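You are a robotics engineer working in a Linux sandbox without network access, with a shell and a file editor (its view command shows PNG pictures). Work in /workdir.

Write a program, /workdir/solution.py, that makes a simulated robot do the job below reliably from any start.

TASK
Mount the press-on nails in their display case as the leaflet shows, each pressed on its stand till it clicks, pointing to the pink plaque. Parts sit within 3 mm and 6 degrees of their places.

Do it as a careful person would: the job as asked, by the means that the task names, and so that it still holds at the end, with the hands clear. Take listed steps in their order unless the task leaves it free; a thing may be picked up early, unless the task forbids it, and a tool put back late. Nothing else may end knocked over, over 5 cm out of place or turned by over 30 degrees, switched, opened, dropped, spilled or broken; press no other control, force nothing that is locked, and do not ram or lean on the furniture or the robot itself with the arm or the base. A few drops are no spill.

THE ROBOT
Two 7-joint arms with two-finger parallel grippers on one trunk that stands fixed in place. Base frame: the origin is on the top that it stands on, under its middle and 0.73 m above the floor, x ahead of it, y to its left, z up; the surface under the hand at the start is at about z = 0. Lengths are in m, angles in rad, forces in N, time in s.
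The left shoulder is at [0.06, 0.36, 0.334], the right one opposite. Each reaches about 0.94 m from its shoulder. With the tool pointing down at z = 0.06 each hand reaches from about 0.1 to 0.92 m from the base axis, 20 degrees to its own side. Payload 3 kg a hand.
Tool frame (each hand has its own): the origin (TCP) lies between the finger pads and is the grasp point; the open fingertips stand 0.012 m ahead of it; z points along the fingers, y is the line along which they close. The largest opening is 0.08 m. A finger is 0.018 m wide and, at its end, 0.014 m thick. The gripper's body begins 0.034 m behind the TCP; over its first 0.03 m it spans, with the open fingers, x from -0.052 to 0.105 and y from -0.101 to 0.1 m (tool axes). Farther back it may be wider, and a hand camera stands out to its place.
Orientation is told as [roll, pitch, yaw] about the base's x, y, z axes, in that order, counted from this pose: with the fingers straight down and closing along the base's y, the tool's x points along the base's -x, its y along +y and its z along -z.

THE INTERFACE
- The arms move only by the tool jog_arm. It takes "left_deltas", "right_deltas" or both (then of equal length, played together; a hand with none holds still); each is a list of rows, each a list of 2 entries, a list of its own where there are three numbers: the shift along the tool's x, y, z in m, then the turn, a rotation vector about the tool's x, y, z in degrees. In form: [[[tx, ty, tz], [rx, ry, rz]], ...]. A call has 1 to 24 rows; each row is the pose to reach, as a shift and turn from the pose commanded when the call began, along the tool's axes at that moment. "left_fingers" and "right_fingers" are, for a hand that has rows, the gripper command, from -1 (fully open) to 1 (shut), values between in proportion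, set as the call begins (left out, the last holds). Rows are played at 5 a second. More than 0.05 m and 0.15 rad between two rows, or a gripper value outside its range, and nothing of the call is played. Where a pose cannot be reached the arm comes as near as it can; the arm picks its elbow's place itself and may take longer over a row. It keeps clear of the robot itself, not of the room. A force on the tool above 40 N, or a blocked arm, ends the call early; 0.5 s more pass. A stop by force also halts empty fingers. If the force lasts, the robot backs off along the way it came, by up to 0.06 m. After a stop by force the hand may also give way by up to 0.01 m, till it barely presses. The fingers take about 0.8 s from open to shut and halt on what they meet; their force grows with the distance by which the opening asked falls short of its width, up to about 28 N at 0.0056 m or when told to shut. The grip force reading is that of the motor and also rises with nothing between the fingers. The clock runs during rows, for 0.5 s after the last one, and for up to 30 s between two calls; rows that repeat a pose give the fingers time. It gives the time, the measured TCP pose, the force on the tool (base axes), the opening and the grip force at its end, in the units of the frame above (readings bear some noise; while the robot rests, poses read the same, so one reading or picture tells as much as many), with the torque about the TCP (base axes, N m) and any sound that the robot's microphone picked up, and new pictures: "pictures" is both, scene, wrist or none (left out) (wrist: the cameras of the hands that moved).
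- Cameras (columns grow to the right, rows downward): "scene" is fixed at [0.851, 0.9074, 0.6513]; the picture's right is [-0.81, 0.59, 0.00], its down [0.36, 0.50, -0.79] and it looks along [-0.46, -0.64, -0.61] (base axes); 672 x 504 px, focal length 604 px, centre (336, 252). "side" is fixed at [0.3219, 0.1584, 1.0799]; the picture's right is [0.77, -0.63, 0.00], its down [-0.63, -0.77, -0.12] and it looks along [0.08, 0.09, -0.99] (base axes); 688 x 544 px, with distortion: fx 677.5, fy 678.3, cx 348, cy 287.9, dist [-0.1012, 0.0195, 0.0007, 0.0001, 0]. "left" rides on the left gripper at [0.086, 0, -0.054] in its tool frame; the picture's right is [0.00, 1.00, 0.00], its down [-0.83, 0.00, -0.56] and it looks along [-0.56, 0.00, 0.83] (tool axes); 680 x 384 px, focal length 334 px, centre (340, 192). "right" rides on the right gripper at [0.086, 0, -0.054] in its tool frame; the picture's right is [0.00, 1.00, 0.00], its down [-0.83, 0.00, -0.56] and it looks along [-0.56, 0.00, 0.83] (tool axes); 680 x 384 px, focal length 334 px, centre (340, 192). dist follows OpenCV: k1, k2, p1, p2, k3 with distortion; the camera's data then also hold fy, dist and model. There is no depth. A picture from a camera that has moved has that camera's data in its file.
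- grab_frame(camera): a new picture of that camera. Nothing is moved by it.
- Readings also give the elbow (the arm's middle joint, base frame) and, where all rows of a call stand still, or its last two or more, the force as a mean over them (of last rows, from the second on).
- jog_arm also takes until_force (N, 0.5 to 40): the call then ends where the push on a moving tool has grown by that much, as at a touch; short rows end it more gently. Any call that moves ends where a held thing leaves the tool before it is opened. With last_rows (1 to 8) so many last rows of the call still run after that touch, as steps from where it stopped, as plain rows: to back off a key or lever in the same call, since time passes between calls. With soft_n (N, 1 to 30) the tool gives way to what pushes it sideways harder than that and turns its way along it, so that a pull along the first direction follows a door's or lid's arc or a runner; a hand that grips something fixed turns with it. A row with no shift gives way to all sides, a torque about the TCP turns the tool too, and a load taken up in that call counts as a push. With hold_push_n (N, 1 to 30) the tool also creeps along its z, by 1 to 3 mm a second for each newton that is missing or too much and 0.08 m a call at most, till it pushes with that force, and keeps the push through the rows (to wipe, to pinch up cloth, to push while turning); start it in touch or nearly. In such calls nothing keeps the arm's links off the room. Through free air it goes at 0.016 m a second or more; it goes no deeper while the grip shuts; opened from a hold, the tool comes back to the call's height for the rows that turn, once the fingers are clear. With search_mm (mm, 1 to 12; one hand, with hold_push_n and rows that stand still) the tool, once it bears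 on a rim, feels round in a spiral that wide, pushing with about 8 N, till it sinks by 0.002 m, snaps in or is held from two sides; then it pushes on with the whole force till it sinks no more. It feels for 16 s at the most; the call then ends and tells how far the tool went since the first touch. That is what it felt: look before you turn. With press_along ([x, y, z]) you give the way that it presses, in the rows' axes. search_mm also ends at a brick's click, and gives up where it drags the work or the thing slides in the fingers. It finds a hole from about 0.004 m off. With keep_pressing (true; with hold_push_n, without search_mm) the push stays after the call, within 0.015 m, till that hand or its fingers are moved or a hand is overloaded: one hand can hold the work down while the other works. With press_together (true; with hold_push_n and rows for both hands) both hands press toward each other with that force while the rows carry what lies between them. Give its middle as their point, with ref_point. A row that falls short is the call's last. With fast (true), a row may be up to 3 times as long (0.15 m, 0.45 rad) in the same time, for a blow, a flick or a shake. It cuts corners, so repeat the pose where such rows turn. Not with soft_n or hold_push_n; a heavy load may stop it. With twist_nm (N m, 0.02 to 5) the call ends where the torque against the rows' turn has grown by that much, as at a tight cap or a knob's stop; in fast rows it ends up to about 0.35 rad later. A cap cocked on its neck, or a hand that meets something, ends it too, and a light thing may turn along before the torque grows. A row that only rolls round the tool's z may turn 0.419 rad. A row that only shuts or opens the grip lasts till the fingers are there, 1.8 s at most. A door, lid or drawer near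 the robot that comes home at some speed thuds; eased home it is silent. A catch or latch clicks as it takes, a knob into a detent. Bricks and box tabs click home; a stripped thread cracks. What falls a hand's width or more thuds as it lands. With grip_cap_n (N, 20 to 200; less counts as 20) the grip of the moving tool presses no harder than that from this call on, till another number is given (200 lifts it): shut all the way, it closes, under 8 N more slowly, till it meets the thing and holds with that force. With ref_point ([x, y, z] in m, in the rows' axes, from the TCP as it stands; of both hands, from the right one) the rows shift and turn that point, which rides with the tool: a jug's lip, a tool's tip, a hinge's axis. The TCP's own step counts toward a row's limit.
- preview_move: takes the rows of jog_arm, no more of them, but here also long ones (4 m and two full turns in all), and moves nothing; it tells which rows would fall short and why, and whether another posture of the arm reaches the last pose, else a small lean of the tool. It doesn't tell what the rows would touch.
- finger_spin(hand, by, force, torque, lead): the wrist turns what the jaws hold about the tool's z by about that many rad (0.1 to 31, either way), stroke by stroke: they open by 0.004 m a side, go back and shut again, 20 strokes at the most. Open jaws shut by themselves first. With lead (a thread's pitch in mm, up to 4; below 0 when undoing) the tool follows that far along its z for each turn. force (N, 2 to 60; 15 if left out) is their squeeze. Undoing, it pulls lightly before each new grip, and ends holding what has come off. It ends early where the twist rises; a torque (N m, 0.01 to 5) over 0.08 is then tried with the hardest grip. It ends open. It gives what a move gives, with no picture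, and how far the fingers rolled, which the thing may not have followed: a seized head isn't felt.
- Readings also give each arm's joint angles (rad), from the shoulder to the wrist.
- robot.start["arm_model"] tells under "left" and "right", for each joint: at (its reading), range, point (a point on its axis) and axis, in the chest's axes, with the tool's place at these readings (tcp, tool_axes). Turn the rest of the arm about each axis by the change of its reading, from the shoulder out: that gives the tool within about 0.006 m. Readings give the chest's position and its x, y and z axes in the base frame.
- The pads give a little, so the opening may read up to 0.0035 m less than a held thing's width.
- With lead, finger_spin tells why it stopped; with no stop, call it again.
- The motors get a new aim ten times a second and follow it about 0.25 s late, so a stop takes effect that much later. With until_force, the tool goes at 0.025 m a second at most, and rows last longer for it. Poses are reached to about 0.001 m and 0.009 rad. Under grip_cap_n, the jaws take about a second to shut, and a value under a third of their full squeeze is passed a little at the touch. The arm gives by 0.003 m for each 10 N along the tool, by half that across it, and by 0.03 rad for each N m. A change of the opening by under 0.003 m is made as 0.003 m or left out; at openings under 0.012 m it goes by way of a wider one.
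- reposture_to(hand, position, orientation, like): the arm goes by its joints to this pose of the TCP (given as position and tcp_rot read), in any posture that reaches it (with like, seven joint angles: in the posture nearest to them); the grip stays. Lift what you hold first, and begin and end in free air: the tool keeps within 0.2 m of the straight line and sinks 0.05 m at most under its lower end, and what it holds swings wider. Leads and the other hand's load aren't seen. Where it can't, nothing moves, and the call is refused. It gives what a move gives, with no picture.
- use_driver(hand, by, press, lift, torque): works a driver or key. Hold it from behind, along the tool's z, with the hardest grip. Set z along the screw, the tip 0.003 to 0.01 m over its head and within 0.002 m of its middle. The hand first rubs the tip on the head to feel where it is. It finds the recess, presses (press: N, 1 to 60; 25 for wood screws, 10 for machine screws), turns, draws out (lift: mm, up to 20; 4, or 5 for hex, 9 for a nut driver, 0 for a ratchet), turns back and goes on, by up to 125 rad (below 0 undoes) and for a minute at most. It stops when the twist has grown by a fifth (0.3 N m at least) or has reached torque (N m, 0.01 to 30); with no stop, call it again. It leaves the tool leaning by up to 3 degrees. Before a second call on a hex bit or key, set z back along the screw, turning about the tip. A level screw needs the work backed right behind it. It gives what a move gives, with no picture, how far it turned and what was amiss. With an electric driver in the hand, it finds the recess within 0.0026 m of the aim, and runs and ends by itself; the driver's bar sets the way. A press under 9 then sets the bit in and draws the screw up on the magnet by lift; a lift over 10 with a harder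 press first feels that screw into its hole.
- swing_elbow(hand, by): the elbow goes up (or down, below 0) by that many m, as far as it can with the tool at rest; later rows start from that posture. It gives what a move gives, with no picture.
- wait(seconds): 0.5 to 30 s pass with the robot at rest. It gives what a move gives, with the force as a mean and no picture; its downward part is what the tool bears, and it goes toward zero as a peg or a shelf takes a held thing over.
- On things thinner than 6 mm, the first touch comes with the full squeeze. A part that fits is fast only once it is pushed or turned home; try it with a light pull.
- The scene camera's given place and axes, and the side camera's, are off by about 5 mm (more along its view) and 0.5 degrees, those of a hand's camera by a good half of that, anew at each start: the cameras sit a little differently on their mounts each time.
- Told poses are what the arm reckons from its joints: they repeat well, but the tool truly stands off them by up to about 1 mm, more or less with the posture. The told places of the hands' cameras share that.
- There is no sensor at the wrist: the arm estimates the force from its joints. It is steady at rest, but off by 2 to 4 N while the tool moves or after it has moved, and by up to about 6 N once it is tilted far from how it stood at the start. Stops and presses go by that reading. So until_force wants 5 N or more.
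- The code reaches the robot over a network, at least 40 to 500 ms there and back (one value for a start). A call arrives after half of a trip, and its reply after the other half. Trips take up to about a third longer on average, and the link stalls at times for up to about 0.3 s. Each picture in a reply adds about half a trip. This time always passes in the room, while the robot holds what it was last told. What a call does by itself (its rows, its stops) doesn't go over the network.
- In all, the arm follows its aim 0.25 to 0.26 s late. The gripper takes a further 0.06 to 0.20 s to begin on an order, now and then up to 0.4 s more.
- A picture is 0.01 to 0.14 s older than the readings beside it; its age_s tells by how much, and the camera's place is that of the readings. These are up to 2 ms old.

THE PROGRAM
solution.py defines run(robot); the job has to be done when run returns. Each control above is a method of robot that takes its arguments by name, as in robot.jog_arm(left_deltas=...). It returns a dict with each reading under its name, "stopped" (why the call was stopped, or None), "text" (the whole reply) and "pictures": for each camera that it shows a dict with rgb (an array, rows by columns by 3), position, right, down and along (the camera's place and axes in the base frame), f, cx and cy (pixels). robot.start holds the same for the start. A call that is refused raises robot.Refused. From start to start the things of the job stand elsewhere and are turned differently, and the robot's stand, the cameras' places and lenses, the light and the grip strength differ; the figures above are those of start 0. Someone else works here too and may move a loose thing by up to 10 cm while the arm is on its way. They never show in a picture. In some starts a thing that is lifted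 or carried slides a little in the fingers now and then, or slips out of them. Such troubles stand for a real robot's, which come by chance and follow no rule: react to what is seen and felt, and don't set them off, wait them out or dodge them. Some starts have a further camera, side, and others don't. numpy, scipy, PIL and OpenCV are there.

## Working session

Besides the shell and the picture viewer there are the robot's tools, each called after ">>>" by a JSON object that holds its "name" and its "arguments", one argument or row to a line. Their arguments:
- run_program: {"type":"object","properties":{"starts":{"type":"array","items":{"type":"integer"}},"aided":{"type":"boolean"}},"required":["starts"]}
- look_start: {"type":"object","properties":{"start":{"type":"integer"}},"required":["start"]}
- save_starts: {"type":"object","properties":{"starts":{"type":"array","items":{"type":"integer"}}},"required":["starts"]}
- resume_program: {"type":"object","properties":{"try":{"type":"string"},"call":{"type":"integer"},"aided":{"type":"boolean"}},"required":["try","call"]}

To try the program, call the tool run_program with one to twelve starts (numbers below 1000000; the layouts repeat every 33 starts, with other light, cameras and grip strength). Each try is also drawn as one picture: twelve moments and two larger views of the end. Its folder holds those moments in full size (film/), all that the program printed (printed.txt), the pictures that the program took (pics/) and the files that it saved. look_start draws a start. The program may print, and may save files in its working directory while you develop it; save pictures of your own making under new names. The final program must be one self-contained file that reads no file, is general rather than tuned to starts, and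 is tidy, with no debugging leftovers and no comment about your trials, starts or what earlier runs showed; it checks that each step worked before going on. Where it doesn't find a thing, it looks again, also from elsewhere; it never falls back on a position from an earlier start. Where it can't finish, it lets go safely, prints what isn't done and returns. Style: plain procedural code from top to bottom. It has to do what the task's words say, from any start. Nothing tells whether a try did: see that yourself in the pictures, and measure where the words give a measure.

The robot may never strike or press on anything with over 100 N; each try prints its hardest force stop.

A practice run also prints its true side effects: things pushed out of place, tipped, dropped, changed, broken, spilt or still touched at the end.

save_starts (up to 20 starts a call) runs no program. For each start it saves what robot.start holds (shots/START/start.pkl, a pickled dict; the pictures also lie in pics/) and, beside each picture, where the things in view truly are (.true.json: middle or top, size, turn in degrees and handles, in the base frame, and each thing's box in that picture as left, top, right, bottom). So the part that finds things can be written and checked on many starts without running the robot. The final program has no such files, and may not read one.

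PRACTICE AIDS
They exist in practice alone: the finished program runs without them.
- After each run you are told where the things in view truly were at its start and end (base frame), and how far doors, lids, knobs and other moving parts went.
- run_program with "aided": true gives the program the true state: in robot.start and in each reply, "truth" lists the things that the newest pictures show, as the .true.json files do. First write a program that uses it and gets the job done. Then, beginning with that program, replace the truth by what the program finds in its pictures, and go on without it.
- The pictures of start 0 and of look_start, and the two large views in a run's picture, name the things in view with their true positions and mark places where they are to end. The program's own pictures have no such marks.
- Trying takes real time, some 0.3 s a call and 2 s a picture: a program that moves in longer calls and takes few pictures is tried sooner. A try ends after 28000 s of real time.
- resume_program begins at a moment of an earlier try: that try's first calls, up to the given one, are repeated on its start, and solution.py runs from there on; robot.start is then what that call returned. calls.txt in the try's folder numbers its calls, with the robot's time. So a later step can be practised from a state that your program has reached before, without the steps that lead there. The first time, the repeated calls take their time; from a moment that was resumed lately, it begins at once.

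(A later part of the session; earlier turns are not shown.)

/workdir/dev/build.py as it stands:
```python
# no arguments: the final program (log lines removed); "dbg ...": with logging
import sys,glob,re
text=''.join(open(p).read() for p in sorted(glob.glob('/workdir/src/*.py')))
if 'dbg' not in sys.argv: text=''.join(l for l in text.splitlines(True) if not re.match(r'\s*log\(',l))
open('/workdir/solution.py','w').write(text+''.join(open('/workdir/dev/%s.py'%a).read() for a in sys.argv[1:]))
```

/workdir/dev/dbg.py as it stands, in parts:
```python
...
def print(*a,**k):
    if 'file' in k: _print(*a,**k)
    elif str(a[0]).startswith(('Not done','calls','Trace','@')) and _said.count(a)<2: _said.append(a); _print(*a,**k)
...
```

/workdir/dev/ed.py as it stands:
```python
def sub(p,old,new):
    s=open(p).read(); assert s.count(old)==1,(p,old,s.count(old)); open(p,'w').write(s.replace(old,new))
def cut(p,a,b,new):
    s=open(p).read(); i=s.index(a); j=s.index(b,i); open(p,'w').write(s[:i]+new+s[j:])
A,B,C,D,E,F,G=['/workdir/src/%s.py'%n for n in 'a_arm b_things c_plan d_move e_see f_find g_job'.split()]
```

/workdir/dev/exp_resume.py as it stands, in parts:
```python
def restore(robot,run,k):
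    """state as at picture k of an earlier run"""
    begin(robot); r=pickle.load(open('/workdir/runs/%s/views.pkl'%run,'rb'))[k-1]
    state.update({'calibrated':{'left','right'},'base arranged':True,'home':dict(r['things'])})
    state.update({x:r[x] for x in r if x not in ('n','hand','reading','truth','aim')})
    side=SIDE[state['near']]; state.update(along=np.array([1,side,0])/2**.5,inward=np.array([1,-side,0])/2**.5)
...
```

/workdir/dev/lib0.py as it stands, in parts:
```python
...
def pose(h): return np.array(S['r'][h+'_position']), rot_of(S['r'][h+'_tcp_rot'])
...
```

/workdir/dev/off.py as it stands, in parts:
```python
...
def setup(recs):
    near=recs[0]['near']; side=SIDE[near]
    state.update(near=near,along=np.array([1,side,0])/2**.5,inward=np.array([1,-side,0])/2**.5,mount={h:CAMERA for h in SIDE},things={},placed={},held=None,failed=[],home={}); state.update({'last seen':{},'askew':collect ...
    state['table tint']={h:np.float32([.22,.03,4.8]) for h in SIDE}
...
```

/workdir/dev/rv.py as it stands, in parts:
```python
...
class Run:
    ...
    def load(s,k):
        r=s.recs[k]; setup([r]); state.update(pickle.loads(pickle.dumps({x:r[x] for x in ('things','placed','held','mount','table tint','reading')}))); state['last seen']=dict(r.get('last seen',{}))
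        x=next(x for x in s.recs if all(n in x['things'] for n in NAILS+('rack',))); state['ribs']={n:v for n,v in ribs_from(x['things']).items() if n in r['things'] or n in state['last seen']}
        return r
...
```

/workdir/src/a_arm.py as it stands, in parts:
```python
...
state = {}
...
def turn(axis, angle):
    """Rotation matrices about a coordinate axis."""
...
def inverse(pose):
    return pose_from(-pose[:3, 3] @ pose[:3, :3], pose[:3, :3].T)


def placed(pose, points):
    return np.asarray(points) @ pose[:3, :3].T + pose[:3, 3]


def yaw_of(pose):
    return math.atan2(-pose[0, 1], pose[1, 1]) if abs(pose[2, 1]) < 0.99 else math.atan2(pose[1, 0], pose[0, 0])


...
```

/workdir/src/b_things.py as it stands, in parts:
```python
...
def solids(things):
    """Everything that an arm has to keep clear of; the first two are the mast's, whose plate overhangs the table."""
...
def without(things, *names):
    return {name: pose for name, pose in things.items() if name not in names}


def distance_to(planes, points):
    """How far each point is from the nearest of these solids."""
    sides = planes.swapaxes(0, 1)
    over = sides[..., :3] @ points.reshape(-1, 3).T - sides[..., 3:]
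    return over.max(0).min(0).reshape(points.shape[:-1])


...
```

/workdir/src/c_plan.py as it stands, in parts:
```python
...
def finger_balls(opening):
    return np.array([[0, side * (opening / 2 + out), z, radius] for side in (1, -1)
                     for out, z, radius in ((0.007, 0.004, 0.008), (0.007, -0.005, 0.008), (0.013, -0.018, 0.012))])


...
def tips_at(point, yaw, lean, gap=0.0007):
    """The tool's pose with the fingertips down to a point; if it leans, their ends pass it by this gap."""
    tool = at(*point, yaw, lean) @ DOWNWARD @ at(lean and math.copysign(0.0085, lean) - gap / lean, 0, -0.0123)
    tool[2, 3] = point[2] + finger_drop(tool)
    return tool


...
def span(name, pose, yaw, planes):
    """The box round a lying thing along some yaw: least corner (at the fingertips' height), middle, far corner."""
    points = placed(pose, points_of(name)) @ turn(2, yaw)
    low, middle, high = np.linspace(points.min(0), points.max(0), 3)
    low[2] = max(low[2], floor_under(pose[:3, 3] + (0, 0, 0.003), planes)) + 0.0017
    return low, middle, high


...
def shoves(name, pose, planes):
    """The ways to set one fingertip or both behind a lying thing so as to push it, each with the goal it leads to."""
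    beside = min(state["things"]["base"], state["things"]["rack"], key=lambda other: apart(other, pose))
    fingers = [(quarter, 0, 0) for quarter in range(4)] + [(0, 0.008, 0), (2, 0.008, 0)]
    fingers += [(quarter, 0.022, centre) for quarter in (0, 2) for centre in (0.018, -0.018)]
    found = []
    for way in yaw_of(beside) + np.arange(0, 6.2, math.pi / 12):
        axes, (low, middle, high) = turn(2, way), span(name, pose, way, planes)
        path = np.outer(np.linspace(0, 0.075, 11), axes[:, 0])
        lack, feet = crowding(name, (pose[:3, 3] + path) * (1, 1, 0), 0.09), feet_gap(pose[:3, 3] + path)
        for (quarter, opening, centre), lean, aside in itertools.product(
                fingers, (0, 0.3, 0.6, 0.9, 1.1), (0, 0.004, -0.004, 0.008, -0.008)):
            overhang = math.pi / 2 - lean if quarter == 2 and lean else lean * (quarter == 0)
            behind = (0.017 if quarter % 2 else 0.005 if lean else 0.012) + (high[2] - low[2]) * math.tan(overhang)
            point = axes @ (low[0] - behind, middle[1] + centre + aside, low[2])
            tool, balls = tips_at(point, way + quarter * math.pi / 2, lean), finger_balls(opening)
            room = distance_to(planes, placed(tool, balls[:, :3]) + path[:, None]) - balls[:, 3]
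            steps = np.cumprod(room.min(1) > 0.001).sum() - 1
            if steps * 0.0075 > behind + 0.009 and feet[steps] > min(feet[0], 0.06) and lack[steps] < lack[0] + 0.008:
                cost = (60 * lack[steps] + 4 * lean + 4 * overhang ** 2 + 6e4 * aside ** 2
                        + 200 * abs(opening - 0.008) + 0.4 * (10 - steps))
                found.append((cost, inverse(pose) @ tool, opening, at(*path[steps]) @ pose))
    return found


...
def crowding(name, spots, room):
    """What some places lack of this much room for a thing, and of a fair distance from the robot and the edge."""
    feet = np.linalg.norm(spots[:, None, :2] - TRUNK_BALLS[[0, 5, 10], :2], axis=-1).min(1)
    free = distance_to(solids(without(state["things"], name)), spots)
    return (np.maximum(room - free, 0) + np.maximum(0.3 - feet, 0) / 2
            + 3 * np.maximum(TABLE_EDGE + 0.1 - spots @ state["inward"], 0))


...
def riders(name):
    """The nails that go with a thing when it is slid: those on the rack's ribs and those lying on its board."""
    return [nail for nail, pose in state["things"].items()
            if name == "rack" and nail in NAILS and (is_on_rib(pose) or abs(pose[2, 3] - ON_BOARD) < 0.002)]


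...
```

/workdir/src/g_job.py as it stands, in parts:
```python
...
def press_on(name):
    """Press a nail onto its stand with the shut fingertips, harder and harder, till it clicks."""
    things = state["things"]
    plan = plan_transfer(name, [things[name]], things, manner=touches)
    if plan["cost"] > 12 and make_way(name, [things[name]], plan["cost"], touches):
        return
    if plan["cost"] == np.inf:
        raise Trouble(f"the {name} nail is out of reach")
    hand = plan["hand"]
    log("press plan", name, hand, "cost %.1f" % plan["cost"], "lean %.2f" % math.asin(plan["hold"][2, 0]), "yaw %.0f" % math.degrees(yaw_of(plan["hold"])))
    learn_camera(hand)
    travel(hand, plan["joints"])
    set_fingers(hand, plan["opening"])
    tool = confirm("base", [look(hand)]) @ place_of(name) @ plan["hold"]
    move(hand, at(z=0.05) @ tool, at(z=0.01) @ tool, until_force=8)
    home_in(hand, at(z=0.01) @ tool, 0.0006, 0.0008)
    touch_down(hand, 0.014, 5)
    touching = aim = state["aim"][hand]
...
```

```bash
cd /workdir; cat src/b_things.py
```

```text
# ---------------------------------------------------------------- the things

NAILS = ("red", "blue", "white", "purple", "green")  # as in the leaflet, from the left behind the plaque
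STANDS = tuple(f"stand {number}" for number in range(5))
TABLE_EDGE, WALL = -0.29, 0.56
PITCH = 0.038
PLINTH = 0.014
ON_BOARD = 0.013
ON_RIB = 0.0302
ON_STAND = 0.058
END_OPENING, END_GRIP = 0.042, 0.0256  # the openings to ask before and for a grip on a nail's ends
LYING = at(z=0.0107, pitch=1.8)  # a stand on its side
TOPPLED = [at(0, 0.034, 0.027, roll=math.pi / 2), at(z=0.068, roll=math.pi)]  # the cover on its side and on its top


def box(length, width, bottom, top, y=0.0):
    """Points along the long edges of a box."""
    return np.array([[x, y + side * width / 2, z] for x in np.linspace(-length / 2, length / 2, 9)
                     for side in (-1, 1) for z in (bottom, top)])


def rings(*profile, x=0.0):
    """Points on circles round an upright axis, each given by radius and height."""
    return np.array([[x + radius * math.cos(angle), radius * math.sin(angle), z] for radius, z in profile
                     for angle in np.arange(0, 2 * math.pi, math.pi / 12)])


def part(tint, points, wall=0.0):
    """A convex piece of a shape. A flat one tops a wall this high, or is the mouth of a hole if below 0."""
    return tint, points, wall


def shell(tint, width, stations=slice(None)):
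    """The two halves of a nail, which arches over its x and points along its -y."""
    outline = ((0.0148, 0.42), (0.0125, 0.75), (0.009, 0.95), (0.003, 1), (-0.003, 0.94), (-0.0075, 0.77),
               (-0.011, 0.56), (-0.015, 0.17))
    half = np.array([[out * width / 2, y, top - 0.0064 * out ** 1.6 - 4.8 * y ** 2]
                     for y, share in outline[stations] for out in np.linspace(0, share, 4) for top in (0.003, 0.0039)])
    return [part(tint, half), part(tint, half * (-1, 1, 1))]


def finger_pads(width):
    corners = ((0.0091, -0.0054), (0.0089, 0.0092), (0.0057, 0.012))
    pad = np.array([[way * x, width / 2 + y, z] for x, z in corners
                    for way, back in ((1, 0.0093), (-1, 0.0081)) for y in (0.0002, back)])
    return [part("dark", pad), part("dark", pad * (1, -1, 1))]


# Each shape lists its parts from the bottom up.
SHAPES = {
    "leaflet": [part("pale", box(0.42, 0.193, 0, 0)),
                part("pale", np.vstack([box(0.42, 0.193, 0, 0), box(0.42, 0.04, 0.265, 0.265, 0.0765)]))],
    "base": [part("dark", box(0.2255, 0.0695, PLINTH, PLINTH), PLINTH),
             part("plaque", box(0.101, 0.007, PLINTH, PLINTH, -0.0307), PLINTH),
             part("white", box(0.2032, 0.0472, 0.021, 0.021), 0.007)]
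    + [part("dark", rings((0.0112, 0.021), x=index * PITCH), -0.007) for index in range(-2, 3)],
    "rack": [part("wood", box(0.124, 0.16, 0.01, 0.01), 0.003)],
    "cover": [part("cover", box(0.21, 0.054, 0, 0.068))],
    "stand": [part("gold", rings((0.011, 0.0011), (0.011, 0.0075))),
              part("gold", rings((0.006, 0.0075), (0.006, 0.0295), (0.0025, 0.033))),
              part("gold", rings((0.0024, 0.033), (0.0024, 0.043))),
              part("white", rings((0.0026, 0.043), (0.0026, 0.0444), (0.0012, 0.047)))],
    "red": shell("red", 0.0177),
    "blue": shell("blue", 0.0149),
    "white": shell("snow", 0.0161),
    "purple": shell("purple", 0.0149, slice(6)) + shell("snow", 0.0149, slice(5, None)),
    "green": shell("green", 0.0137)}
RIB = box(0.0054, 0.0315, -0.02, 0.002)
RIB_ROOM = box(0.009, 0.035, -0.02, 0.002)
RIBS = [at(x, side * y, ON_RIB) for side in (1, -1)  # where a rib may stand on the rack, whichever way round that is
        for x, y in ((-0.04, 0.05), (0, 0.05), (0.04, 0.05), (-0.022, 0.04), (0.022, 0.04))]
COVER_RIM = ([part("rim", box(0.2102, 0.003, 0, 0.0027, side * 0.0257)) for side in (1, -1)]
             + [part("rim", box(0.003, 0.0544, 0, 0.0027) + (side * 0.1036, 0, 0)) for side in (1, -1)])


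def shape_of(name):
    return SHAPES[name.split()[0]]


def points_of(name):
    return np.vstack([points for _, points, _ in shape_of(name)])


def is_upright(pose):
    return pose[2, 2] > 0.9


def is_on_side(pose):
    return abs(pose[2, 1]) > 0.9


def grounded(name, pose):
    """A thing in the posture that it has in this pose, at the origin and touching the table."""
    return pose_from((0, 0, -(points_of(name) @ pose[2, :3]).min()), pose[:3, :3])


def seat(index):
    """Where a stand belongs, in the base's axes."""
    return at((index - 2) * PITCH, 0, PLINTH)


MAST_FOOT = rings((0.042, 0), (0.042, 0.09))
MAST_PLATE = box(0.184, 0.052, 0.09, 0.104) - (0.018, 0, 0)


def room_point(along, inward, height=0.0):
    """A point given along the wall and toward it."""
    return along * state["along"] + inward * state["inward"] + (0, 0, height)


def bounds(points, yaw=0.0, lean=0.0):
    """Six planes that bound some points and all below them; the one in front may lean back."""
    normals = np.array([[1, 0, 0], [-1, 0, 0], [0, 1, 0], [0, -1, 0], [0, 0, 1], [0, -math.cos(lean), math.sin(lean)]])
    normals = normals @ turn(2, yaw).T
    return np.c_[normals, (points @ normals.T).max(0)]


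def free_ribs():
    """The ribs that the nails have left, in the rack's axes."""
    known = {**state["last seen"], **state["things"]}
    return [rib for nail, rib in state["ribs"].items() if not is_on_rib(known[nail])]


def solids(things):
    """Everything that an arm has to keep clear of; the first two are the mast's, whose plate overhangs the table."""
    wall = pose_from(room_point(0.3, WALL), np.c_[state["along"], state["inward"], (0, 0, 1)])
    blocks = [box(3, 1, 0, 2, 0.5), box(3, 0.22, 0, 0.13)]
    if "leaflet" not in things:
        blocks += [box(0.8, 0.55, 0, 0.27) + (0.15, 0, 0), box(3, 3, 0, 0.085)]
    shelf = np.array([[*-state["inward"], 0.13 - WALL]] * 3 + [[0, 0, -1, -0.71]] * 3)
    found = [bounds(MAST_FOOT), bounds(MAST_PLATE), shelf]
    found += [bounds(placed(wall, block), yaw_of(wall)) for block in blocks]
    for name, pose in things.items():
        points, yaw = points_of(name), yaw_of(pose)
        if name in STANDS and is_upright(pose):
            points, yaw = points[np.linalg.norm(points[:, :2], axis=1) < 0.007], yaw_of(things.get("base", pose))
        if name == "base":
            found.append(bounds(placed(pose, points[points[:, 2] > PLINTH]), yaw))
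            points = points[points[:, 2] <= PLINTH]
        if name == "rack":
            found += [bounds(placed(pose @ rib, RIB_ROOM), yaw) for rib in state["ribs"].values()]
        found.append(bounds(placed(pose, points), yaw, 0.52 if name == "leaflet" else 0.0))
    return np.array(found)


def without(things, *names):
    return {name: pose for name, pose in things.items() if name not in names}


def distance_to(planes, points):
    """How far each point is from the nearest of these solids."""
    sides = planes.swapaxes(0, 1)
    over = sides[..., :3] @ points.reshape(-1, 3).T - sides[..., 3:]
    return over.max(0).min(0).reshape(points.shape[:-1])


def floor_under(point, planes):
    """The height of what lies below a point."""
    heights = np.arange(0, point[2], 0.0005)
    return heights[distance_to(planes[2:], np.outer(heights, (0, 0, 1)) + point * (1, 1, 0)) <= 0].max(initial=0)


def place_of(name):
    """Where a nail or the cover belongs, in the base's axes."""
    return at(z=PLINTH) if name == "cover" else seat(NAILS.index(name)) @ at(0, -0.0018, ON_STAND - PLINTH)
```

```bash
cd /workdir; cat dev/rv.py | head -40; cat > /tmp/t13.py <<'E'
import sys; sys.path.insert(0,'/workdir/dev')
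from rv import *
def full(run,k):
    r=pickle.load(open('/workdir/runs/%s/views.pkl'%run,'rb'))[k-1]; setup([r]); state.update({x:r[x] for x in r if x not in ('n','hand','truth')})
for a in sys.argv[1:]:
    run,k,name=a.split(':'); full('082_start'+run,int(k)); th=state['things']; pose=th[name]; planes=solids(without(th,name)); R=inverse(th['rack'])
    print(a,'nail in rack',(1000*(R@pose)[:3,3]).round(1),'yaw %.0f'%math.degrees(yaw_of(R@pose)),'up %.2f'%pose[2,2],'ribs',[(1000*r[:2,3]).round().tolist() for r in state['ribs'].values()],{m:(1000*(R@th[m])[:3,3]).round().tolist() for m in riders('rack')})
    for way in yaw_of(th['rack'])+np.array([math.pi/2,-math.pi/2]):
        axes,(low,middle,high)=turn(2,way),span(name,pose,way,planes)
        path=np.outer(np.linspace(0,0.075,11),axes[:,0])
        lack=crowding(name,(pose[:3,3]+path)*(1,1,0),0.09)
        print(' way',(R[:3,:3]@axes[:,0]).round(1),'low z %.1f'%(1000*low[2]),'lack',(1000*lack).round())
        for quarter,lean,aside in itertools.product((0,1),(0,0.3),(0,0.004,-0.004)):
            overhang=math.pi/2-lean if quarter==2 and lean else lean*(quarter==0)
            behind=(0.017 if quarter%2 else 0.005 if lean else 0.012)+(high[2]-low[2])*math.tan(overhang)
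            point=axes@(low[0]-behind,middle[1]+aside,low[2])
            tool,balls=tips_at(point,way+quarter*math.pi/2,lean),finger_balls(0)
            room=distance_to(planes,placed(tool,balls[:,:3])+path[:,None])-balls[:,3]
            print('   ',quarter,lean,aside,(1000*room.min(1)).round(1),room.argmin(1)%3)
E
python3 dev/build.py dbg; python3 /tmp/t13.py 843:138:white 884:87:blue 2>&1 | cut -c1-200 | head -70
```

```text
# replay of logged views
from off import *
import os
def log(*a,**k): pass
class Run:
    def __init__(s,name):
        s.d='/workdir/runs/'+name; s.recs=pickle.load(open(s.d+'/views.pkl','rb'))
        s.files=sorted((f for f in glob.glob(s.d+'/pics/*.png') if '/000_' not in f),key=lambda f:int(f.split('/')[-1].split('_')[0])); s.log=open(s.d+'/log.txt').read().split('\n')
        s.after={}; k=None
        for l in s.log:
            m=re.match(r'\d+ picture (\d+)',l)
            if m: k=int(m[1])-1; s.after[k]=[]
            elif l.startswith('#') and k is not None: s.after[k].append(l[2:])
    def load(s,k):
        r=s.recs[k]; setup([r]); state.update(pickle.loads(pickle.dumps({x:r[x] for x in ('things','placed','held','mount','table tint','reading')}))); state['last seen']=dict(r.get('last seen',{}))
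        x=next(x for x in s.recs if all(n in x['things'] for n in NAILS+('rack',))); state['ribs']={n:v for n,v in ribs_from(x['things']).items() if n in r['things'] or n in state['last seen']}
        return r
    def view(s,k):
        r=s.load(k); v=make_view(load_pic(s.files[k]),r['hand']); v['hand']=r['hand']; v['truth']=r['truth']; return v
    def where(s,pat): return [k for k,a in s.after.items() if any(re.search(pat,l) for l in a)]
def runs(pat): return [Run(os.path.basename(d)) for d in sorted(glob.glob('/workdir/runs/'+pat)) if os.path.exists(d+'/views.pkl')]
def short(t): return TRUE.get(t['name']) or (t['name'].split()[0] if 'tip' in t['name'] else 'stand' if t['name']=='nail stand' else t['name'])
def truth_of(v,name,pose):
    c=pose[:3,3] if name in NAILS else placed(pose,(points_of(name).min(0)+points_of(name).max(0))/2)
    ts=[t for t in v['truth'] or [] if short(t)==name.split()[0]]
    if not ts: return None,None
    t=min(ts,key=lambda t:np.linalg.norm(c-t['centre'])); return t,1000*(c-t['centre'])
def in_tool(v,e):
    t=v['tool']; x=t[:2,0]/np.linalg.norm(t[:2,0]); return np.array([e[:2]@x,e[:2]@t[:2,1],e[2]])
843:138:white nail in rack [22.9 45.3 12.3] yaw -8 up -1.00 ribs [[22.0, -40.0], [-40.0, 50.0], [40.0, 50.0], [-22.0, -40.0], [0.0, 50.0]] {'purple': [-22.0, -43.0, 31.0], 'green': [1.0, 50.0, 31.0], 
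 way [-0.  1. -0.] low z 11.7 lack [100. 100. 100. 100.  95.  87.  80.  72.  67.  63.  64.]
    0 0 0 [ 1.5 -2.7 -5.5 -5.5 -5.5 -5.5 -5.5 -5.5 -1.2  1.5  5.3] [0 2 2 2 2 2 2 2 2 0 0]
    0 0 0.004 [ 1.5 -2.7 -5.5 -5.5 -5.5 -5.5 -5.5 -5.5 -1.2  1.5  5.3] [0 2 2 2 2 2 2 2 2 0 0]
    0 0 -0.004 [ 1.5 -2.9 -6.9 -6.9 -6.9 -6.9 -6.9 -5.5 -1.2  1.5  5.3] [0 2 0 0 0 0 0 2 2 0 0]
    0 0.3 0 [-3.9 -4.3 -4.3 -4.3 -4.3 -4.3 -4.3 -2.6  3.7  3.7  7.4] [2 2 2 2 2 2 2 0 0 0 0]
    0 0.3 0.004 [-3.7 -4.3 -4.3 -4.3 -4.3 -4.3 -4.3 -0.1  3.7  3.7  7.4] [2 2 2 2 2 2 2 0 0 0 0]
    0 0.3 -0.004 [-4.  -6.1 -6.9 -6.9 -6.9 -6.9 -6.9 -2.6  3.7  3.7  7.4] [2 1 1 1 0 1 1 0 0 0 0]
    1 0 0 [0.1 0.1 0.1 0.1 0.1 0.1 0.1 0.1 0.1 0.1 0.1] [2 2 2 2 2 2 2 2 2 2 2]
    1 0 0.004 [ 0.8  0.5  0.2 -0.1 -0.4 -0.7 -0.9 -0.2 -0.5 -0.8 -1.1] [2 2 2 2 2 2 2 2 2 2 2]
    1 0 -0.004 [-2.7 -2.7 -2.7 -2.7 -2.7 -2.7 -2.7 -2.7 -2.7 -2.7 -2.7] [2 2 2 2 2 2 2 2 2 2 2]
    1 0.3 0 [ 1.7  0.7  0.7  0.7  0.6  0.3 -0.   0.7  0.4  0.1 -0.2] [2 0 0 0 2 2 2 0 2 2 2]
    1 0.3 0.004 [-2.3 -2.6 -2.9 -3.1 -3.4 -3.7 -4.  -3.3 -3.6 -3.9 -1.4] [2 2 2 2 2 2 2 2 2 2 2]
    1 0.3 -0.004 [-0.8 -3.3 -3.3 -3.3 -3.3 -3.3 -3.3 -3.3 -3.3 -1.7 -0.8] [2 0 0 0 0 0 0 0 0 0 2]
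 way [ 0. -1.  0.] low z 11.7 lack [100. 100. 100. 100. 100. 100. 100. 100. 100. 100. 100.]
    0 0 0 [-4.5 -5.5 -5.5 -5.5 -5.5 -5.5 -4.4  0.6  1.5  1.5  1.5] [2 2 2 2 2 2 2 2 0 0 0]
    0 0 0.004 [-4.3 -6.9 -6.9 -6.9 -6.9 -6.9 -4.3  0.6  1.5  1.5  1.5] [2 0 0 0 0 0 2 2 0 0 0]
    0 0 -0.004 [-4.6 -5.5 -5.5 -5.5 -5.5 -5.5 -4.2  0.6  1.5  1.5  1.5] [2 2 2 2 2 2 2 2 0 0 0]
    0 0.3 0 [-4.3 -4.3 -4.3 -4.3 -4.3 -3.2 -0.8  3.7  3.7  3.7 -0.7] [2 2 2 2 2 2 0 0 0 0 2]
    0 0.3 0.004 [-6.9 -6.9 -6.9 -6.9 -6.9 -6.9 -0.8  3.7  3.7  3.7 -0.7] [1 1 0 0 0 0 0 0 0 0 2]
    0 0.3 -0.004 [-4.3 -4.3 -4.3 -4.3 -4.3 -3.1 -0.1  3.7  3.7  3.7 -0.7] [2 2 2 2 2 2 0 0 0 0 2]
    1 0 0 [ 0.1  0.1  0.1  0.1  0.1  0.1  0.1  0.1  0.1  0.1 -0.1] [2 2 2 2 2 2 2 2 2 2 2]
    1 0 0.004 [-2.7 -2.7 -2.7 -2.7 -2.7 -2.7 -2.7 -2.7 -2.7 -2.4 -0.1] [2 2 2 2 2 2 2 2 2 2 2]
    1 0 -0.004 [-0.7 -0.4 -1.1 -0.8 -0.5 -0.2  0.   0.3  0.6  0.9 -0.1] [2 2 2 2 2 2 2 2 2 2 2]
    1 0.3 0 [-1.5 -1.5 -1.5 -1.5 -1.5 -1.5 -1.5 -1.5 -1.5 -1.5 -0.1] [2 2 2 2 2 2 2 2 2 2 2]
    1 0.3 0.004 [-1.5 -1.5 -1.5 -1.5 -1.5 -1.5 -1.5 -1.5 -1.5 -1.5 -0.1] [2 2 2 2 2 2 2 2 2 2 2]
    1 0.3 -0.004 [-0.3 -0.1 -0.3 -0.   0.3  0.5  0.8  1.   1.   1.  -0.1] [0 0 0 0 0 0 0 2 2 2 2]
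884:87:blue nail in rack [-21.8  47.6  12.7] yaw 160 up -1.00 ribs [[22.0, -40.0], [-40.0, 50.0], [40.0, 50.0], [-22.0, -40.0], [0.0, 50.0]] {'white': [40.0, 48.0, 30.0], 'purple': [-22.0, -42.0, 30.0
 way [0. 1. 0.] low z 12.2 lack [101. 101. 101. 100.  92.  85.  77.  70.  62.  55.  47.]
    0 0 0 [-0.1 -2.7 -4.3 -4.3 -4.3 -4.3 -4.3 -4.3  1.1  1.8  7.6] [2 2 2 2 2 2 2 2 2 0 0]
    0 0 0.004 [-0.1 -3.6 -6.2 -6.2 -6.2 -6.2 -6.2 -4.3  1.1  1.8  7.6] [2 0 0 0 0 0 0 2 2 0 0]
    0 0 -0.004 [-0.1 -2.6 -4.3 -4.3 -4.3 -4.3 -4.3 -4.3  1.1  1.8  7.6] [2 2 2 2 2 2 2 2 2 0 0]
    0 0.3 0 [-3.1 -3.1 -3.1 -3.1 -3.1 -3.1 -3.1 -0.3  3.9  3.9  9.7] [2 2 2 2 2 2 2 0 0 0 0]
    0 0.3 0.004 [-3.1 -6.2 -6.2 -6.2 -6.2 -6.2 -6.2 -0.3  3.9  3.9  9.7] [2 1 0 0 0 0 0 0 0 0 0]
    0 0.3 -0.004 [-3.1 -3.1 -3.1 -3.2 -3.2 -3.3 -3.4 -0.3  3.9  3.9  9.7] [2 2 2 1 1 1 1 0 0 0 0]
    1 0 0 [0.8 0.8 0.8 0.8 0.8 0.8 0.8 0.8 0.8 0.8 0.8] [2 2 2 2 2 2 2 2 2 2 2]
    1 0 0.004 [-2.4 -2.4 -2.4 -2.4 -2.4 -2.4 -2.4 -2.4 -2.4 -2.4 -1.9] [2 2 2 2 2 2 2 2 2 2 2]
    1 0 -0.004 [ 0.  -0.  -0.1 -0.2 -0.3 -0.4 -0.4 -0.2 -0.3 -0.4 -0.5] [2 2 2 2 2 2 2 2 2 2 2]
    1 0.3 0 [-1.2 -1.2 -1.2 -1.2 -1.2 -1.2 -1.2 -1.2 -1.2 -1.2 -1.2] [2 2 2 2 2 2 2 2 2 2 2]
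    1 0.3 0.004 [-1.2 -1.2 -1.2 -1.2 -1.2 -1.2 -1.2 -1.2 -1.2 -1.2 -1.2] [2 2 2 2 2 2 2 2 2 2 2]
    1 0.3 -0.004 [1.7 0.6 0.5 0.4 0.4 0.3 0.2 0.1 0.2 0.9 1.7] [2 0 0 0 0 0 0 0 0 0 2]
 way [-0. -1. -0.] low z 12.2 lack [101. 101. 101. 101. 101. 101. 101. 101. 101. 101. 101.]
    0 0 0 [-4.3 -4.3 -4.3 -4.3 -4.3 -4.3 -3.7 -1.1  1.8  1.8  1.8] [2 2 2 2 2 2 2 2 0 0 0]
    0 0 0.004 [-4.3 -4.3 -4.3 -4.3 -4.3 -4.3 -3.7 -1.1  1.8  1.8  1.8] [2 2 2 2 2 2 2 2 0 0 0]
    0 0 -0.004 [-4.3 -6.2 -6.2 -6.2 -6.2 -6.2 -4.6 -1.1  1.8  1.8  1.8] [2 0 0 0 0 0 0 2 0 0 0]
    0 0.3 0 [-3.1 -3.1 -3.1 -3.1 -3.1 -2.6 -2.2  3.9  3.9  3.9  1. ] [2 2 2 2 2 2 0 0 0 0 2]
    0 0.3 0.004 [-3.4 -3.3 -3.3 -3.2 -3.1 -3.  -0.8  3.9  3.9  3.9  1. ] [1 0 0 0 2 0 0 0 0 0 2]
    0 0.3 -0.004 [-6.2 -6.2 -6.2 -6.2 -6.2 -6.2 -2.5  3.9  3.9  3.9  1. ] [1 0 0 0 0 0 0 0 0 0 2]
    1 0 0 [0.8 0.8 0.8 0.8 0.8 0.8 0.8 0.8 0.8 0.8 1.6] [2 2 2 2 2 2 2 2 2 2 2]
    1 0 0.004 [-0.4 -0.3 -0.5 -0.4 -0.3 -0.2 -0.1 -0.1  0.   0.7  1.6] [2 2 2 2 2 2 2 2 2 2 2]
    1 0 -0.004 [-2.4 -2.4 -2.4 -2.4 -2.4 -2.4 -2.4 -2.4 -2.4 -2.4  1.6] [2 2 2 2 2 2 2 2 2 2 2]
    1 0.3 0 [0.6 0.7 0.5 0.5 0.6 0.7 0.8 0.9 0.9 1.  1.6] [2 2 2 2 2 2 2 2 2 2 2]
    1 0.3 0.004 [-3.1 -3.1 -3.1 -3.1 -3.1 -3.1 -3.1 -3.1 -3.1 -0.8  1.6] [2 2 2 2 2 2 2 2 2 2 2]
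    1 0.3 -0.004 [-2.7 -2.7 -2.7 -2.7 -2.7 -2.7 -2.7 -2.7 -1.6 -0.2  1.6] [0 0 0 0 0 0 0 0 0 2 2]
```

```bash
cd /workdir; cat > /tmp/e1.py <<'E'
import sys; sys.path.insert(0,'/workdir/dev')
from ed import *
sub(C,"(0.013, -0.018, 0.012))])","(0.0145, -0.018, 0.0105))])")
sub(C,"fingers, (0, 0.3, 0.6, 0.9, 1.1), (0, 0.004, -0.004, 0.008, -0.008)):","fingers, (0, 0.3, 0.6, 0.9, 1.1), np.linspace(-0.008, 0.008, 9)):")
E
python3 /tmp/e1.py; python3 dev/build.py dbg; awk 'length>120' src/c_plan.py; time python3 /tmp/t12.py 843:138:white 884:87:blue 844:116:white 844:248:green 2>&1 | cut -c1-170 | head -40; cat dev/exp_drop4.py
```

```text
843:138:white nail in rack [23. 45.] yaw -8 ribs [[22.0, -40.0], [-40.0, 50.0], [40.0, 50.0], [-22.0, -40.0], [0.0, 50.0]] {'purple': [-22.0, -43.0, 31.0], 'green': [1.0,
14
  5.4 [-0. 75.] op 0 lean -0.0 yaw -180 f 1.5 h 19.5 [('inf', '2.9'), ('3.1', '5.5')]
  5.4 [-0. 75.] op 0 lean -0.0 yaw 0 f 1.5 h 22.3 [('inf', '2.4'), ('3.1', '4.7')]
  5.7 [-0. 75.] op 0 lean -0.0 yaw -180 f 1.5 h 19.5 [('inf', '3.0'), ('3.1', '5.6')]
  5.7 [-0. 75.] op 0 lean -0.0 yaw 0 f 1.5 h 22.3 [('inf', '2.3'), ('3.1', '4.8')]
  8.0 [  0. -67.] op 0 lean -0.0 yaw 0 f 1.5 h 19.4 [('2.1', 'inf'), ('5.3', '3.0')]
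884:87:blue nail in rack [-22.  48.] yaw 160 ribs [[22.0, -40.0], [-40.0, 50.0], [40.0, 50.0], [-22.0, -40.0], [0.0, 50.0]] {'white': [40.0, 48.0, 30.0], 'purple': [-22.0
21
  4.4 [ 0. 75.] op 0 lean -0.0 yaw 180 f 1.8 h 22.0 [('inf', 'inf'), ('1.6', '1.9')]
  4.4 [ 0. 75.] op 0 lean -0.0 yaw -0 f 1.8 h 20.7 [('inf', 'inf'), ('1.6', '1.8')]
  4.7 [ 0. 75.] op 0 lean -0.0 yaw 180 f 1.8 h 22.1 [('inf', 'inf'), ('1.6', '1.9')]
  4.7 [ 0. 75.] op 0 lean -0.0 yaw -0 f 1.8 h 20.7 [('inf', 'inf'), ('1.6', '1.8')]
  5.4 [ 0. 75.] op 0 lean -0.0 yaw 180 f 1.5 h 22.1 [('inf', 'inf'), ('1.9', '2.7')]
844:116:white nail in rack [20. 45.] yaw 9 ribs [[22.0, -40.0], [-40.0, 50.0], [40.0, 50.0], [-22.0, -40.0], [0.0, 50.0]] {'purple': [-22.0, -42.0, 30.0], 'green': [-1.0,
22
  7.3 [-0. 75.] op 0 lean -0.0 yaw -180 f 1.8 h 21.2 [('inf', 'inf'), ('inf', '6.9')]
  7.3 [-0. 75.] op 0 lean -0.0 yaw 0 f 1.8 h 22.6 [('inf', 'inf'), ('inf', '6.9')]
  7.5 [-0. 75.] op 0 lean -0.0 yaw -180 f 1.8 h 21.2 [('inf', 'inf'), ('inf', '7.0')]
  7.5 [-0. 75.] op 0 lean -0.0 yaw 0 f 1.8 h 22.6 [('inf', 'inf'), ('inf', '7.0')]
  8.0 [  0. -67.] op 0 lean -0.0 yaw 0 f 1.8 h 22.6 [('inf', 'inf'), ('6.3', 'inf')]
844:248:green nail in rack [-13.  52.] yaw -179 ribs [[22.0, -40.0], [-40.0, 50.0], [40.0, 50.0], [-22.0, -40.0], [0.0, 50.0]] {'green': [-13.0, 52.0, 13.0]} cover [  72.
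23
  7.2 [-0. 75.] op 0 lean -0.0 yaw -180 f 1.6 h 22.5 [('inf', 'inf'), ('inf', 'inf')]
  7.2 [-0. 75.] op 0 lean -0.0 yaw 0 f 1.6 h 22.4 [('inf', 'inf'), ('inf', '5.6')]
  8.4 [-0. 75.] op 0 lean -0.0 yaw -180 f 1.6 h 22.5 [('inf', 'inf'), ('inf', '5.4')]
  8.4 [-0. 75.] op 0 lean -0.0 yaw 0 f 1.6 h 22.4 [('inf', 'inf'), ('inf', 'inf')]
  8.6 [  0. -75.] op 0 lean -0.0 yaw 0 f 1.6 h 22.4 [('inf', 'inf'), ('inf', '4.4')]

# ---- development only: the program itself lets nails fall into tight spots, to practise getting them out
_carry=carry; _dropped=set(); _skip=set(); _rng=[]
def carry(goals):
    held=state['held']; n,hand=held['name'],held['hand']; th=state['things']
    if not _rng: _rng.append(np.random.default_rng(int(1e6*sum(state['robot'].start['pictures']['scene']['position']))%99991))
    rng=_rng[0]
    if n not in _dropped and n in NAILS:
        aim=state['aim'][hand]; d=aim[:2,1]*rng.choice((-1,1))*rng.uniform(.004,.009)+aim[:2,0]*rng.normal(0,.006); jog(hand,at(*d,-rng.uniform(.075,.085))@aim)
        _dropped.add(n); log('DROP',n)
        state['held']=None; set_fingers(hand,width_of(hand)+.01); forget(n)
        raise Trouble(f'the {n} slipped out (test)')
    return _carry(goals)
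_steps=steps_left; _missing=missing; _back=back_off; _count=collections.Counter()
def steps_left(): return [s for s in _steps() if s[1][0] not in _skip and s[0]!='cover']
def missing(): return [n for n in _missing() if n not in _skip]
def back_off():
    if steps_left():
        n=steps_left()[0][1][0]; _count[n]+=1
        if n in NAILS and not state['held'] and (_count[n]>30 or state['setbacks']>8): _skip.add(n); print('@skipped',n); log('TROUBLE skipped',n)
    _back()
real	0m4.842s
user	0m4.952s
sys	0m0.073s
```

```bash
cd /workdir; sed -i 's/rng.uniform(.075,.085)/rng.uniform(.066,.072)/' dev/exp_drop4.py; python3 dev/build.py dbg exp_drop4; python3 -c "import ast;ast.parse(open('solution.py').read())"
```

```text
(no output)
```

>>> {"name": "run_program", "arguments": {
  "starts": [843,884,844,841],
  "aided": true
}}

```text
start 843: the program ran to its end; ended at 1953 s after 880 calls; force stops 0; side effects: none; picture: runs/083_start843/film.png
truly, at the start (base frame, m): nail display base middle [0.253, -0.256, 0.011], turned 134.0 degrees; nail stand middle [0.414, -0.22, 0.023], turned -145.0 degrees; nail stand middle [0.331, -0.213, 0.023], turned -21.0 degrees; nail stand middle [0.218, -0.401, 0.023], turned 120.0 degrees; nail stand middle [0.027, -0.183, 0.023], turned 121.0 degrees; nail stand middle [0.2, -0.05, 0.023], turned -9.0 degrees; clear cover middle [0.538, -0.205, 0.034], turned -36.0 degrees; red nail tip middle [0.485, -0.333, 0.03], turned -55.0 degrees; blue nail tip middle [0.447, -0.436, 0.03], turned -55.0 degrees; white nail tip middle [0.404, -0.368, 0.03], turned 125.0 degrees; purple nail tip middle [0.513, -0.367, 0.03], turned 125.0 degrees; green nail tip middle [0.424, -0.403, 0.031], turned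 -55.0 degrees; leaflet middle [0.585, -0.008, 0.133], turned -47.0 degrees; nail drying block middle [0.466, -0.373, 0.016], turned -55.0 degrees
truly, at the end (base frame, m): nail display base middle [0.275, -0.23, 0.011], turned 125.0 degrees; nail stand middle [0.276, -0.23, 0.037], turned -49.0 degrees; nail stand middle [0.319, -0.293, 0.037], turned -76.0 degrees; nail stand middle [0.232, -0.167, 0.037], turned -115.0 degrees; nail stand middle [0.254, -0.199, 0.037], turned -10.0 degrees; nail stand middle [0.297, -0.261, 0.037], turned -174.0 degrees; clear cover middle [0.538, -0.205, 0.034], turned -36.0 degrees; red nail tip middle [0.32, -0.292, 0.058], turned 127.0 degrees; blue nail tip middle [0.298, -0.26, 0.058], turned 124.0 degrees; white nail tip middle [0.277, -0.229, 0.058], turned 125.0 degrees; purple nail tip middle [0.255, -0.198, 0.058], turned 123.0 degrees; green nail tip middle [0.234, -0.166, 0.058], turned 128.0 degrees; nail drying block middle [0.461, -0.376, 0.016], turned -57.0 degrees; leaflet middle [0.585, -0.008, 0.133], turned -47.0 degrees
calls 880 pics 195 real 1777 cpu 182

start 884: the program ran to its end; ended at 3611 s after 1573 calls; force stops 0; side effects: none; picture: runs/083_start884/film.png
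truly, at the start (base frame, m): nail display base middle [0.244, -0.321, 0.011], turned 144.0 degrees; nail stand middle [0.083, -0.156, 0.023], turned 10.0 degrees; nail stand middle [0.362, 0.014, 0.023], turned 136.0 degrees; nail stand middle [0.364, -0.327, 0.023], turned 43.0 degrees; nail stand middle [0.1, -0.242, 0.023], turned 38.0 degrees; nail stand middle [0.3, 0.023, 0.023], turned -117.0 degrees; clear cover middle [0.383, -0.202, 0.034], turned -24.0 degrees; red nail tip middle [0.474, -0.349, 0.03], turned -44.0 degrees; blue nail tip middle [0.456, -0.457, 0.03], turned -44.0 degrees; white nail tip middle [0.401, -0.399, 0.03], turned 136.0 degrees; purple nail tip middle [0.508, -0.377, 0.03], turned 136.0 degrees; green nail tip middle [0.427, -0.429, 0.031], turned -44.0 degrees; leaflet middle [0.7, -0.028, 0.133], turned -43.0 degrees; nail drying block middle [0.463, -0.392, 0.016], turned -44.0 degrees
truly, at the end (base frame, m): nail display base middle [0.194, -0.28, 0.011], turned 114.0 degrees; nail stand middle [0.179, -0.245, 0.037], turned 50.0 degrees; nail stand middle [0.194, -0.281, 0.037], turned -154.0 degrees; nail stand middle [0.224, -0.351, 0.037], turned -125.0 degrees; nail stand middle [0.164, -0.211, 0.037], turned 2.0 degrees; nail stand middle [0.209, -0.316, 0.037], turned -34.0 degrees; clear cover middle [0.3, -0.06, 0.034], turned 6.0 degrees; red nail tip middle [0.226, -0.35, 0.058], turned 108.0 degrees; blue nail tip middle [0.211, -0.315, 0.058], turned 113.0 degrees; white nail tip middle [0.196, -0.28, 0.058], turned 117.0 degrees; purple nail tip middle [0.495, -0.085, 0.003], turned 150.0 degrees; green nail tip middle [0.166, -0.21, 0.058], turned 114.0 degrees; nail drying block middle [0.462, -0.352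, 0.016], turned -31.0 degrees
@skipped red
@skipped blue
@skipped white
@skipped purple
calls 1573 pics 355 real 3278 cpu 575

start 844: the program ran to its end; ended at 1975 s after 989 calls; force stops 0; side effects: none; picture: runs/083_start844/film.png
truly, at the start (base frame, m): nail display base middle [0.249, -0.185, 0.011], turned 5.0 degrees; nail stand middle [0.134, -0.004, 0.023], turned 14.0 degrees; nail stand middle [0.329, 0.053, 0.023], turned 53.0 degrees; nail stand middle [0.073, -0.162, 0.023], turned -8.0 degrees; nail stand middle [0.197, 0.077, 0.023], turned 146.0 degrees; nail stand middle [0.149, 0.118, 0.023], turned -98.0 degrees; clear cover middle [0.415, -0.113, 0.034], turned -43.0 degrees; red nail tip middle [0.387, -0.364, 0.03], turned -60.0 degrees; blue nail tip middle [0.339, -0.462, 0.03], turned -60.0 degrees; white nail tip middle [0.303, -0.391, 0.03], turned 120.0 degrees; purple nail tip middle [0.412, -0.4, 0.03], turned 120.0 degrees; green nail tip middle [0.32, -0.427, 0.031], turned -60.0 degrees; leaflet middle [0.559, 0.1, 0.133], turned -39.0 degrees; nail drying block middle [0.365, -0.402, 0.016], turned -60.0 degrees
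truly, at the end (base frame, m): nail display base middle [0.249, -0.185, 0.011], turned 5.0 degrees; nail stand middle [0.249, -0.185, 0.037], turned -176.0 degrees; nail stand middle [0.173, -0.192, 0.037], turned -2.0 degrees; nail stand middle [0.211, -0.188, 0.037], turned 52.0 degrees; nail stand middle [0.287, -0.182, 0.037], turned -120.0 degrees; nail stand middle [0.324, -0.179, 0.037], turned -122.0 degrees; clear cover middle [0.415, -0.113, 0.034], turned -43.0 degrees; red nail tip middle [0.173, -0.194, 0.058], turned 2.0 degrees; blue nail tip middle [0.211, -0.19, 0.058], turned 5.0 degrees; white nail tip middle [0.249, -0.187, 0.058], turned 0.0 degrees; purple nail tip middle [0.445, -0.386, 0.028], turned 113.0 degrees; green nail tip middle [0.324, -0.181, 0.058], turned 3.0 degrees; nail drying block middle [0.398, -0.371, 0.016], turned -78.0 degrees; leaflet middle [0.559, 0.1, 0.133], turned -39.0 degrees
@skipped purple
calls 989 pics 238 real 1855 cpu 297

start 841: the program ran to its end; ended at 1309 s after 734 calls; force stops 0; side effects: none; picture: runs/083_start841/film.png
truly, at the start (base frame, m): nail display base middle [0.363, -0.196, 0.011], turned -127.0 degrees; nail stand middle [0.22, -0.172, 0.023], turned -147.0 degrees; nail stand middle [0.311, -0.107, 0.023], turned -79.0 degrees; nail stand middle [0.123, -0.06, 0.023], turned 92.0 degrees; nail stand middle [0.169, -0.324, 0.023], turned 39.0 degrees; nail stand middle [0.092, -0.114, 0.023], turned -102.0 degrees; clear cover middle [0.588, -0.258, 0.034], turned -41.0 degrees; red nail tip middle [0.475, -0.438, 0.03], turned -59.0 degrees; blue nail tip middle [0.429, -0.537, 0.03], turned -59.0 degrees; white nail tip middle [0.391, -0.467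, 0.03], turned 121.0 degrees; purple nail tip middle [0.5, -0.474, 0.03], turned 121.0 degrees; green nail tip middle [0.409, -0.503, 0.031], turned -59.0 degrees; leaflet middle [0.618, 0.033, 0.133], turned -54.0 degrees; nail drying block middle [0.453, -0.476, 0.016], turned -59.0 degrees
truly, at the end (base frame, m): nail display base middle [0.363, -0.196, 0.011], turned -127.0 degrees; nail stand middle [0.387, -0.166, 0.037], turned 135.0 degrees; nail stand middle [0.41, -0.135, 0.037], turned 91.0 degrees; nail stand middle [0.363, -0.196, 0.037], turned -65.0 degrees; nail stand middle [0.317, -0.256, 0.037], turned -173.0 degrees; nail stand middle [0.34, -0.226, 0.037], turned -19.0 degrees; clear cover middle [0.56, -0.186, 0.034], turned -41.0 degrees; red nail tip middle [0.408, -0.134, 0.058], turned -128.0 degrees; blue nail tip middle [0.385, -0.165, 0.058], turned -130.0 degrees; white nail tip middle [0.362, -0.195, 0.058], turned -131.0 degrees; purple nail tip middle [0.501, -0.474, 0.03], turned 121.0 degrees; green nail tip middle [0.41, -0.506, 0.028], turned -69.0 degrees; nail polish bottle middle [0.371, 0.414, 0.037], turned -41.0 degrees; nail polish bottle middle [0.265, 0.47, 0.037], turned -37.0 degrees; skin lotion bottle middle [0.208, 0.576, 0.07], turned -59.0 degrees
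Not done: stand in hole 3, white nail, purple nail, green nail
calls 734 pics 238 real 1311 cpu 208
```

```bash
cd /workdir; cat runs/083_start841/printed.txt | head -60 | cut -c1-150; cat dev/ev2.sh
```

```text
Not done: stand in hole 3, white nail, purple nail, green nail
calls 734 pics 238 real 1311 cpu 208
#!/bin/bash
# ev2.sh run from to name : plans, finds and troubles only
sed -n "$2,$3p" runs/$1/log.txt | awk '/^[0-9]+ picture/{p=$3} /^# (plan|TROUBLE|after grip|DROP|hand over)/||/^# (found|confirm) '$4'/{print p,$0}' | sed -E 's/ # / /; s/ moved \[[^]]*\]//; s/agreement //; s/ \| err/ e/; s/ yaw (-?[0-9]+) tilt ([0-9]+) true tilt/ y\1 t\2 T/; s/after grip \[[^]]*\]/grip/; s/ asked ([0-9.]+) .*/\/\1/; s/TROUBLE [a-z]+ nail (the )?/! /; s/ '$4'//; s/confirm/c/; s/found/f/; s/ cost//; s/ lean//; s/\.[0-9] / /g; s/stopped in.*//' | cut -c1-70 | tr '\n' '|'; echo
```

```bash
cd /workdir; for s in 843 884 844 841; do echo == $s; grep -aE "DROP|plan (shoves|rubs|sweep)|TROUBLE|make way|rough_holds" runs/083_start$s/log.txt | sed 's/^# //; s/TROUBLE [a-z]* nail/T/; s/after grip \[[^]]*\]//' | cut -c1-48 | uniq -c | awk '{$1=($1>1?$1"x":"");printf "%s;",$0}' | cut -c1-2600; echo; done
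```

```text
== 843
 TROUBLE stand in hole 5 the right hand fell shor; DROP red; T the red slipped out (test);2x make way red inf -> 30.0 None; plan shoves red right cost 9.5 lean -0.00; DROP blue; T the blue slipped out (test);2x make way blue inf -> 30.0 None; plan shoves blue right cost 9.1 lean -0.00; T the blue isn't in its place; DROP white; T the white slipped out (test); T the white isn't in its place; DROP purple; T the purple slipped out (test); make way purple inf -> 30.0 None; T the right hand fell short: stopped in row 4 (r; make way purple inf -> 30.0 None; plan shoves purple right cost 9.2 lean -0.00; T the purple sits badly in the fingers; DROP green; T the green slipped out (test); make way green inf -> 30.0 None; 0.0122 asked 0.0097 rough_holds; make way green 7.9 -> 3.7 green;

== 884
2x TROUBLE stand in hole 1 the left hand fell short; TROUBLE stand in hole 1 the right hand fell shor;3x TROUBLE stand in hole 1 the left hand fell short; TROUBLE stand in hole 1 the right hand fell shor; TROUBLE stand in hole 1 the left hand fell short; TROUBLE stand in hole 1 the base isn't where it; TROUBLE stand in hole 1 the place for the stand; make way stand 2 14.6 -> 14.6 None; make way red inf -> 12.3 red; DROP red; T the red slipped out (test); make way red inf -> 30.0 None; 0.0254 asked 0.0256 rough_holds; T the fingers didn't get the red; make way red inf -> 30.0 None; plan shoves red right cost 7.2 lean 0.30; make way red inf -> 30.0 None; make way red 13.8 -> 8.5 cover; make way red inf -> 15.4 red; make way red 9.0 -> 9.0 None; make way red 17.2 -> 17.2 None; T the red isn't in its place;6x T the red isn't where it was; TROUBLE skipped red; make way blue inf -> 15.9 blue; DROP blue; T the blue slipped out (test);2x make way blue inf -> 30.0 None; plan shoves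 blue right cost 8.3 lean -0.00; make way blue 11.8 -> 11.8 None; make way blue 23.5 -> 23.5 None; T the blue nail didn't click; T the blue isn't where it was; make way blue inf -> 30.0 None; make way blue 13.6 -> 13.6 None; plan shoves blue left cost 13.6 lean 0.90;2x make way blue inf -> 30.0 None; make way blue 15.5 -> 15.5 None; plan shoves blue right cost 15.5 lean 0.90; T the right hand fell short: stopped in row 2 (r; make way blue inf -> 30.0 None; make way blue 15.7 -> 15.7 None; plan shoves blue right cost 15.7 lean 1.10;2x make way blue inf -> 30.0 None; make way blue 13.5 -> 13.5 None; plan shoves blue right cost 13.5 lean 0.90; make way blue inf -> 30.0 None; make way blue 16.2 -> 16.2 None; plan shoves blue left cost 16.2 lean 0.90; make way blue inf -> 30.0 None; plan shoves blue right cost 10.4 lean 0.60; make way blue inf -> 30.0 None; plan sweep blue cost 11.4 [ 0.2867 -0.3728] [0.0; make way blue 10.1 -> 10.1 None; make way blue 21.4 -> 21.4 None; T the blue nail didn't click; TROUBLE skipped blue; T the blue isn't where it was; make way white inf -> 4.6 rack; DROP white; T the white slipped out (test); make way white inf -> 30.0 None; 0.0215 asked 0.0175 rough_holds; make way white inf -> 11.1 white; make way white 8.1 -> 8.1 None; make way white 14.4 -> 14.4 None; make way purple inf -> 3.7 rack; DROP purple; T the purple slipped out (test); make way purple inf -> 30.0 None; 0.0137 asked 0.0124 rough_holds; T the purple sits badly in the fingers; T the white isn't in its place;6x T the white isn't where it was; TROUBLE skipped white; TROUBLE skipped purple; make way

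== 844
 DROP red; T the red slipped out (test); make way red inf -> 30.0 None; 0.0224 asked 0.0211 rough_holds; make way blue 6.6 -> 5.5 blue; DROP blue; T the blue slipped out (test); T the blue isn't where it was;2x T the left hand fell short: out of reach; plan rubs blue right cost 0.0 lean -0.00; T the blue isn't in its place; DROP white; T the white slipped out (test); make way white inf -> 30.0 None; 0.0218 asked 0.0202 rough_holds; T the purple isn't where it was;2x T the fingers didn't get the purple; 0.0257 asked 0.0256 rough_holds;4x T the fingers didn't get the purple;2x make way purple inf -> 30.0 None; T the purple is out of reach; make way purple inf -> 30.0 None; 0.0257 asked 0.0256 rough_holds; T the fingers didn't get the purple; TROUBLE skipped purple; DROP green; T the green slipped out (test);2x make way green inf -> 30.0 None; make way green 22.3 -> 13.5 rack; make way green inf -> 30.0 None; make way green 12.5 -> 12.5 None; plan shoves green left cost 12.5 lean 0.30; make way green inf -> 30.0 None; 0.0119 asked 0.0101 rough_holds;

== 841
 make way stand 4 17.2 -> 17.2 None; DROP red; T the red slipped out (test); make way red inf -> 30.0 None; 0.0222 asked 0.0208 rough_holds; DROP blue; T the blue slipped out (test);2x make way blue inf -> 30.0 None; plan shoves blue right cost 8.4 lean -0.00; DROP white; T the white slipped out (test); make way white inf -> 30.0 None; 0.0276 asked 0.0256 rough_holds; T the white isn't in its place; T the stand 2 isn't in its place;2x make way stand 2 inf -> 30.0 None; TROUBLE stand in hole 3 the stand 2 is out of re;2x make way stand 2 inf -> 30.0 None; TROUBLE stand in hole 3 the stand 2 is out of re;4x TROUBLE stand in hole 3 can't find the stand 2;
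```

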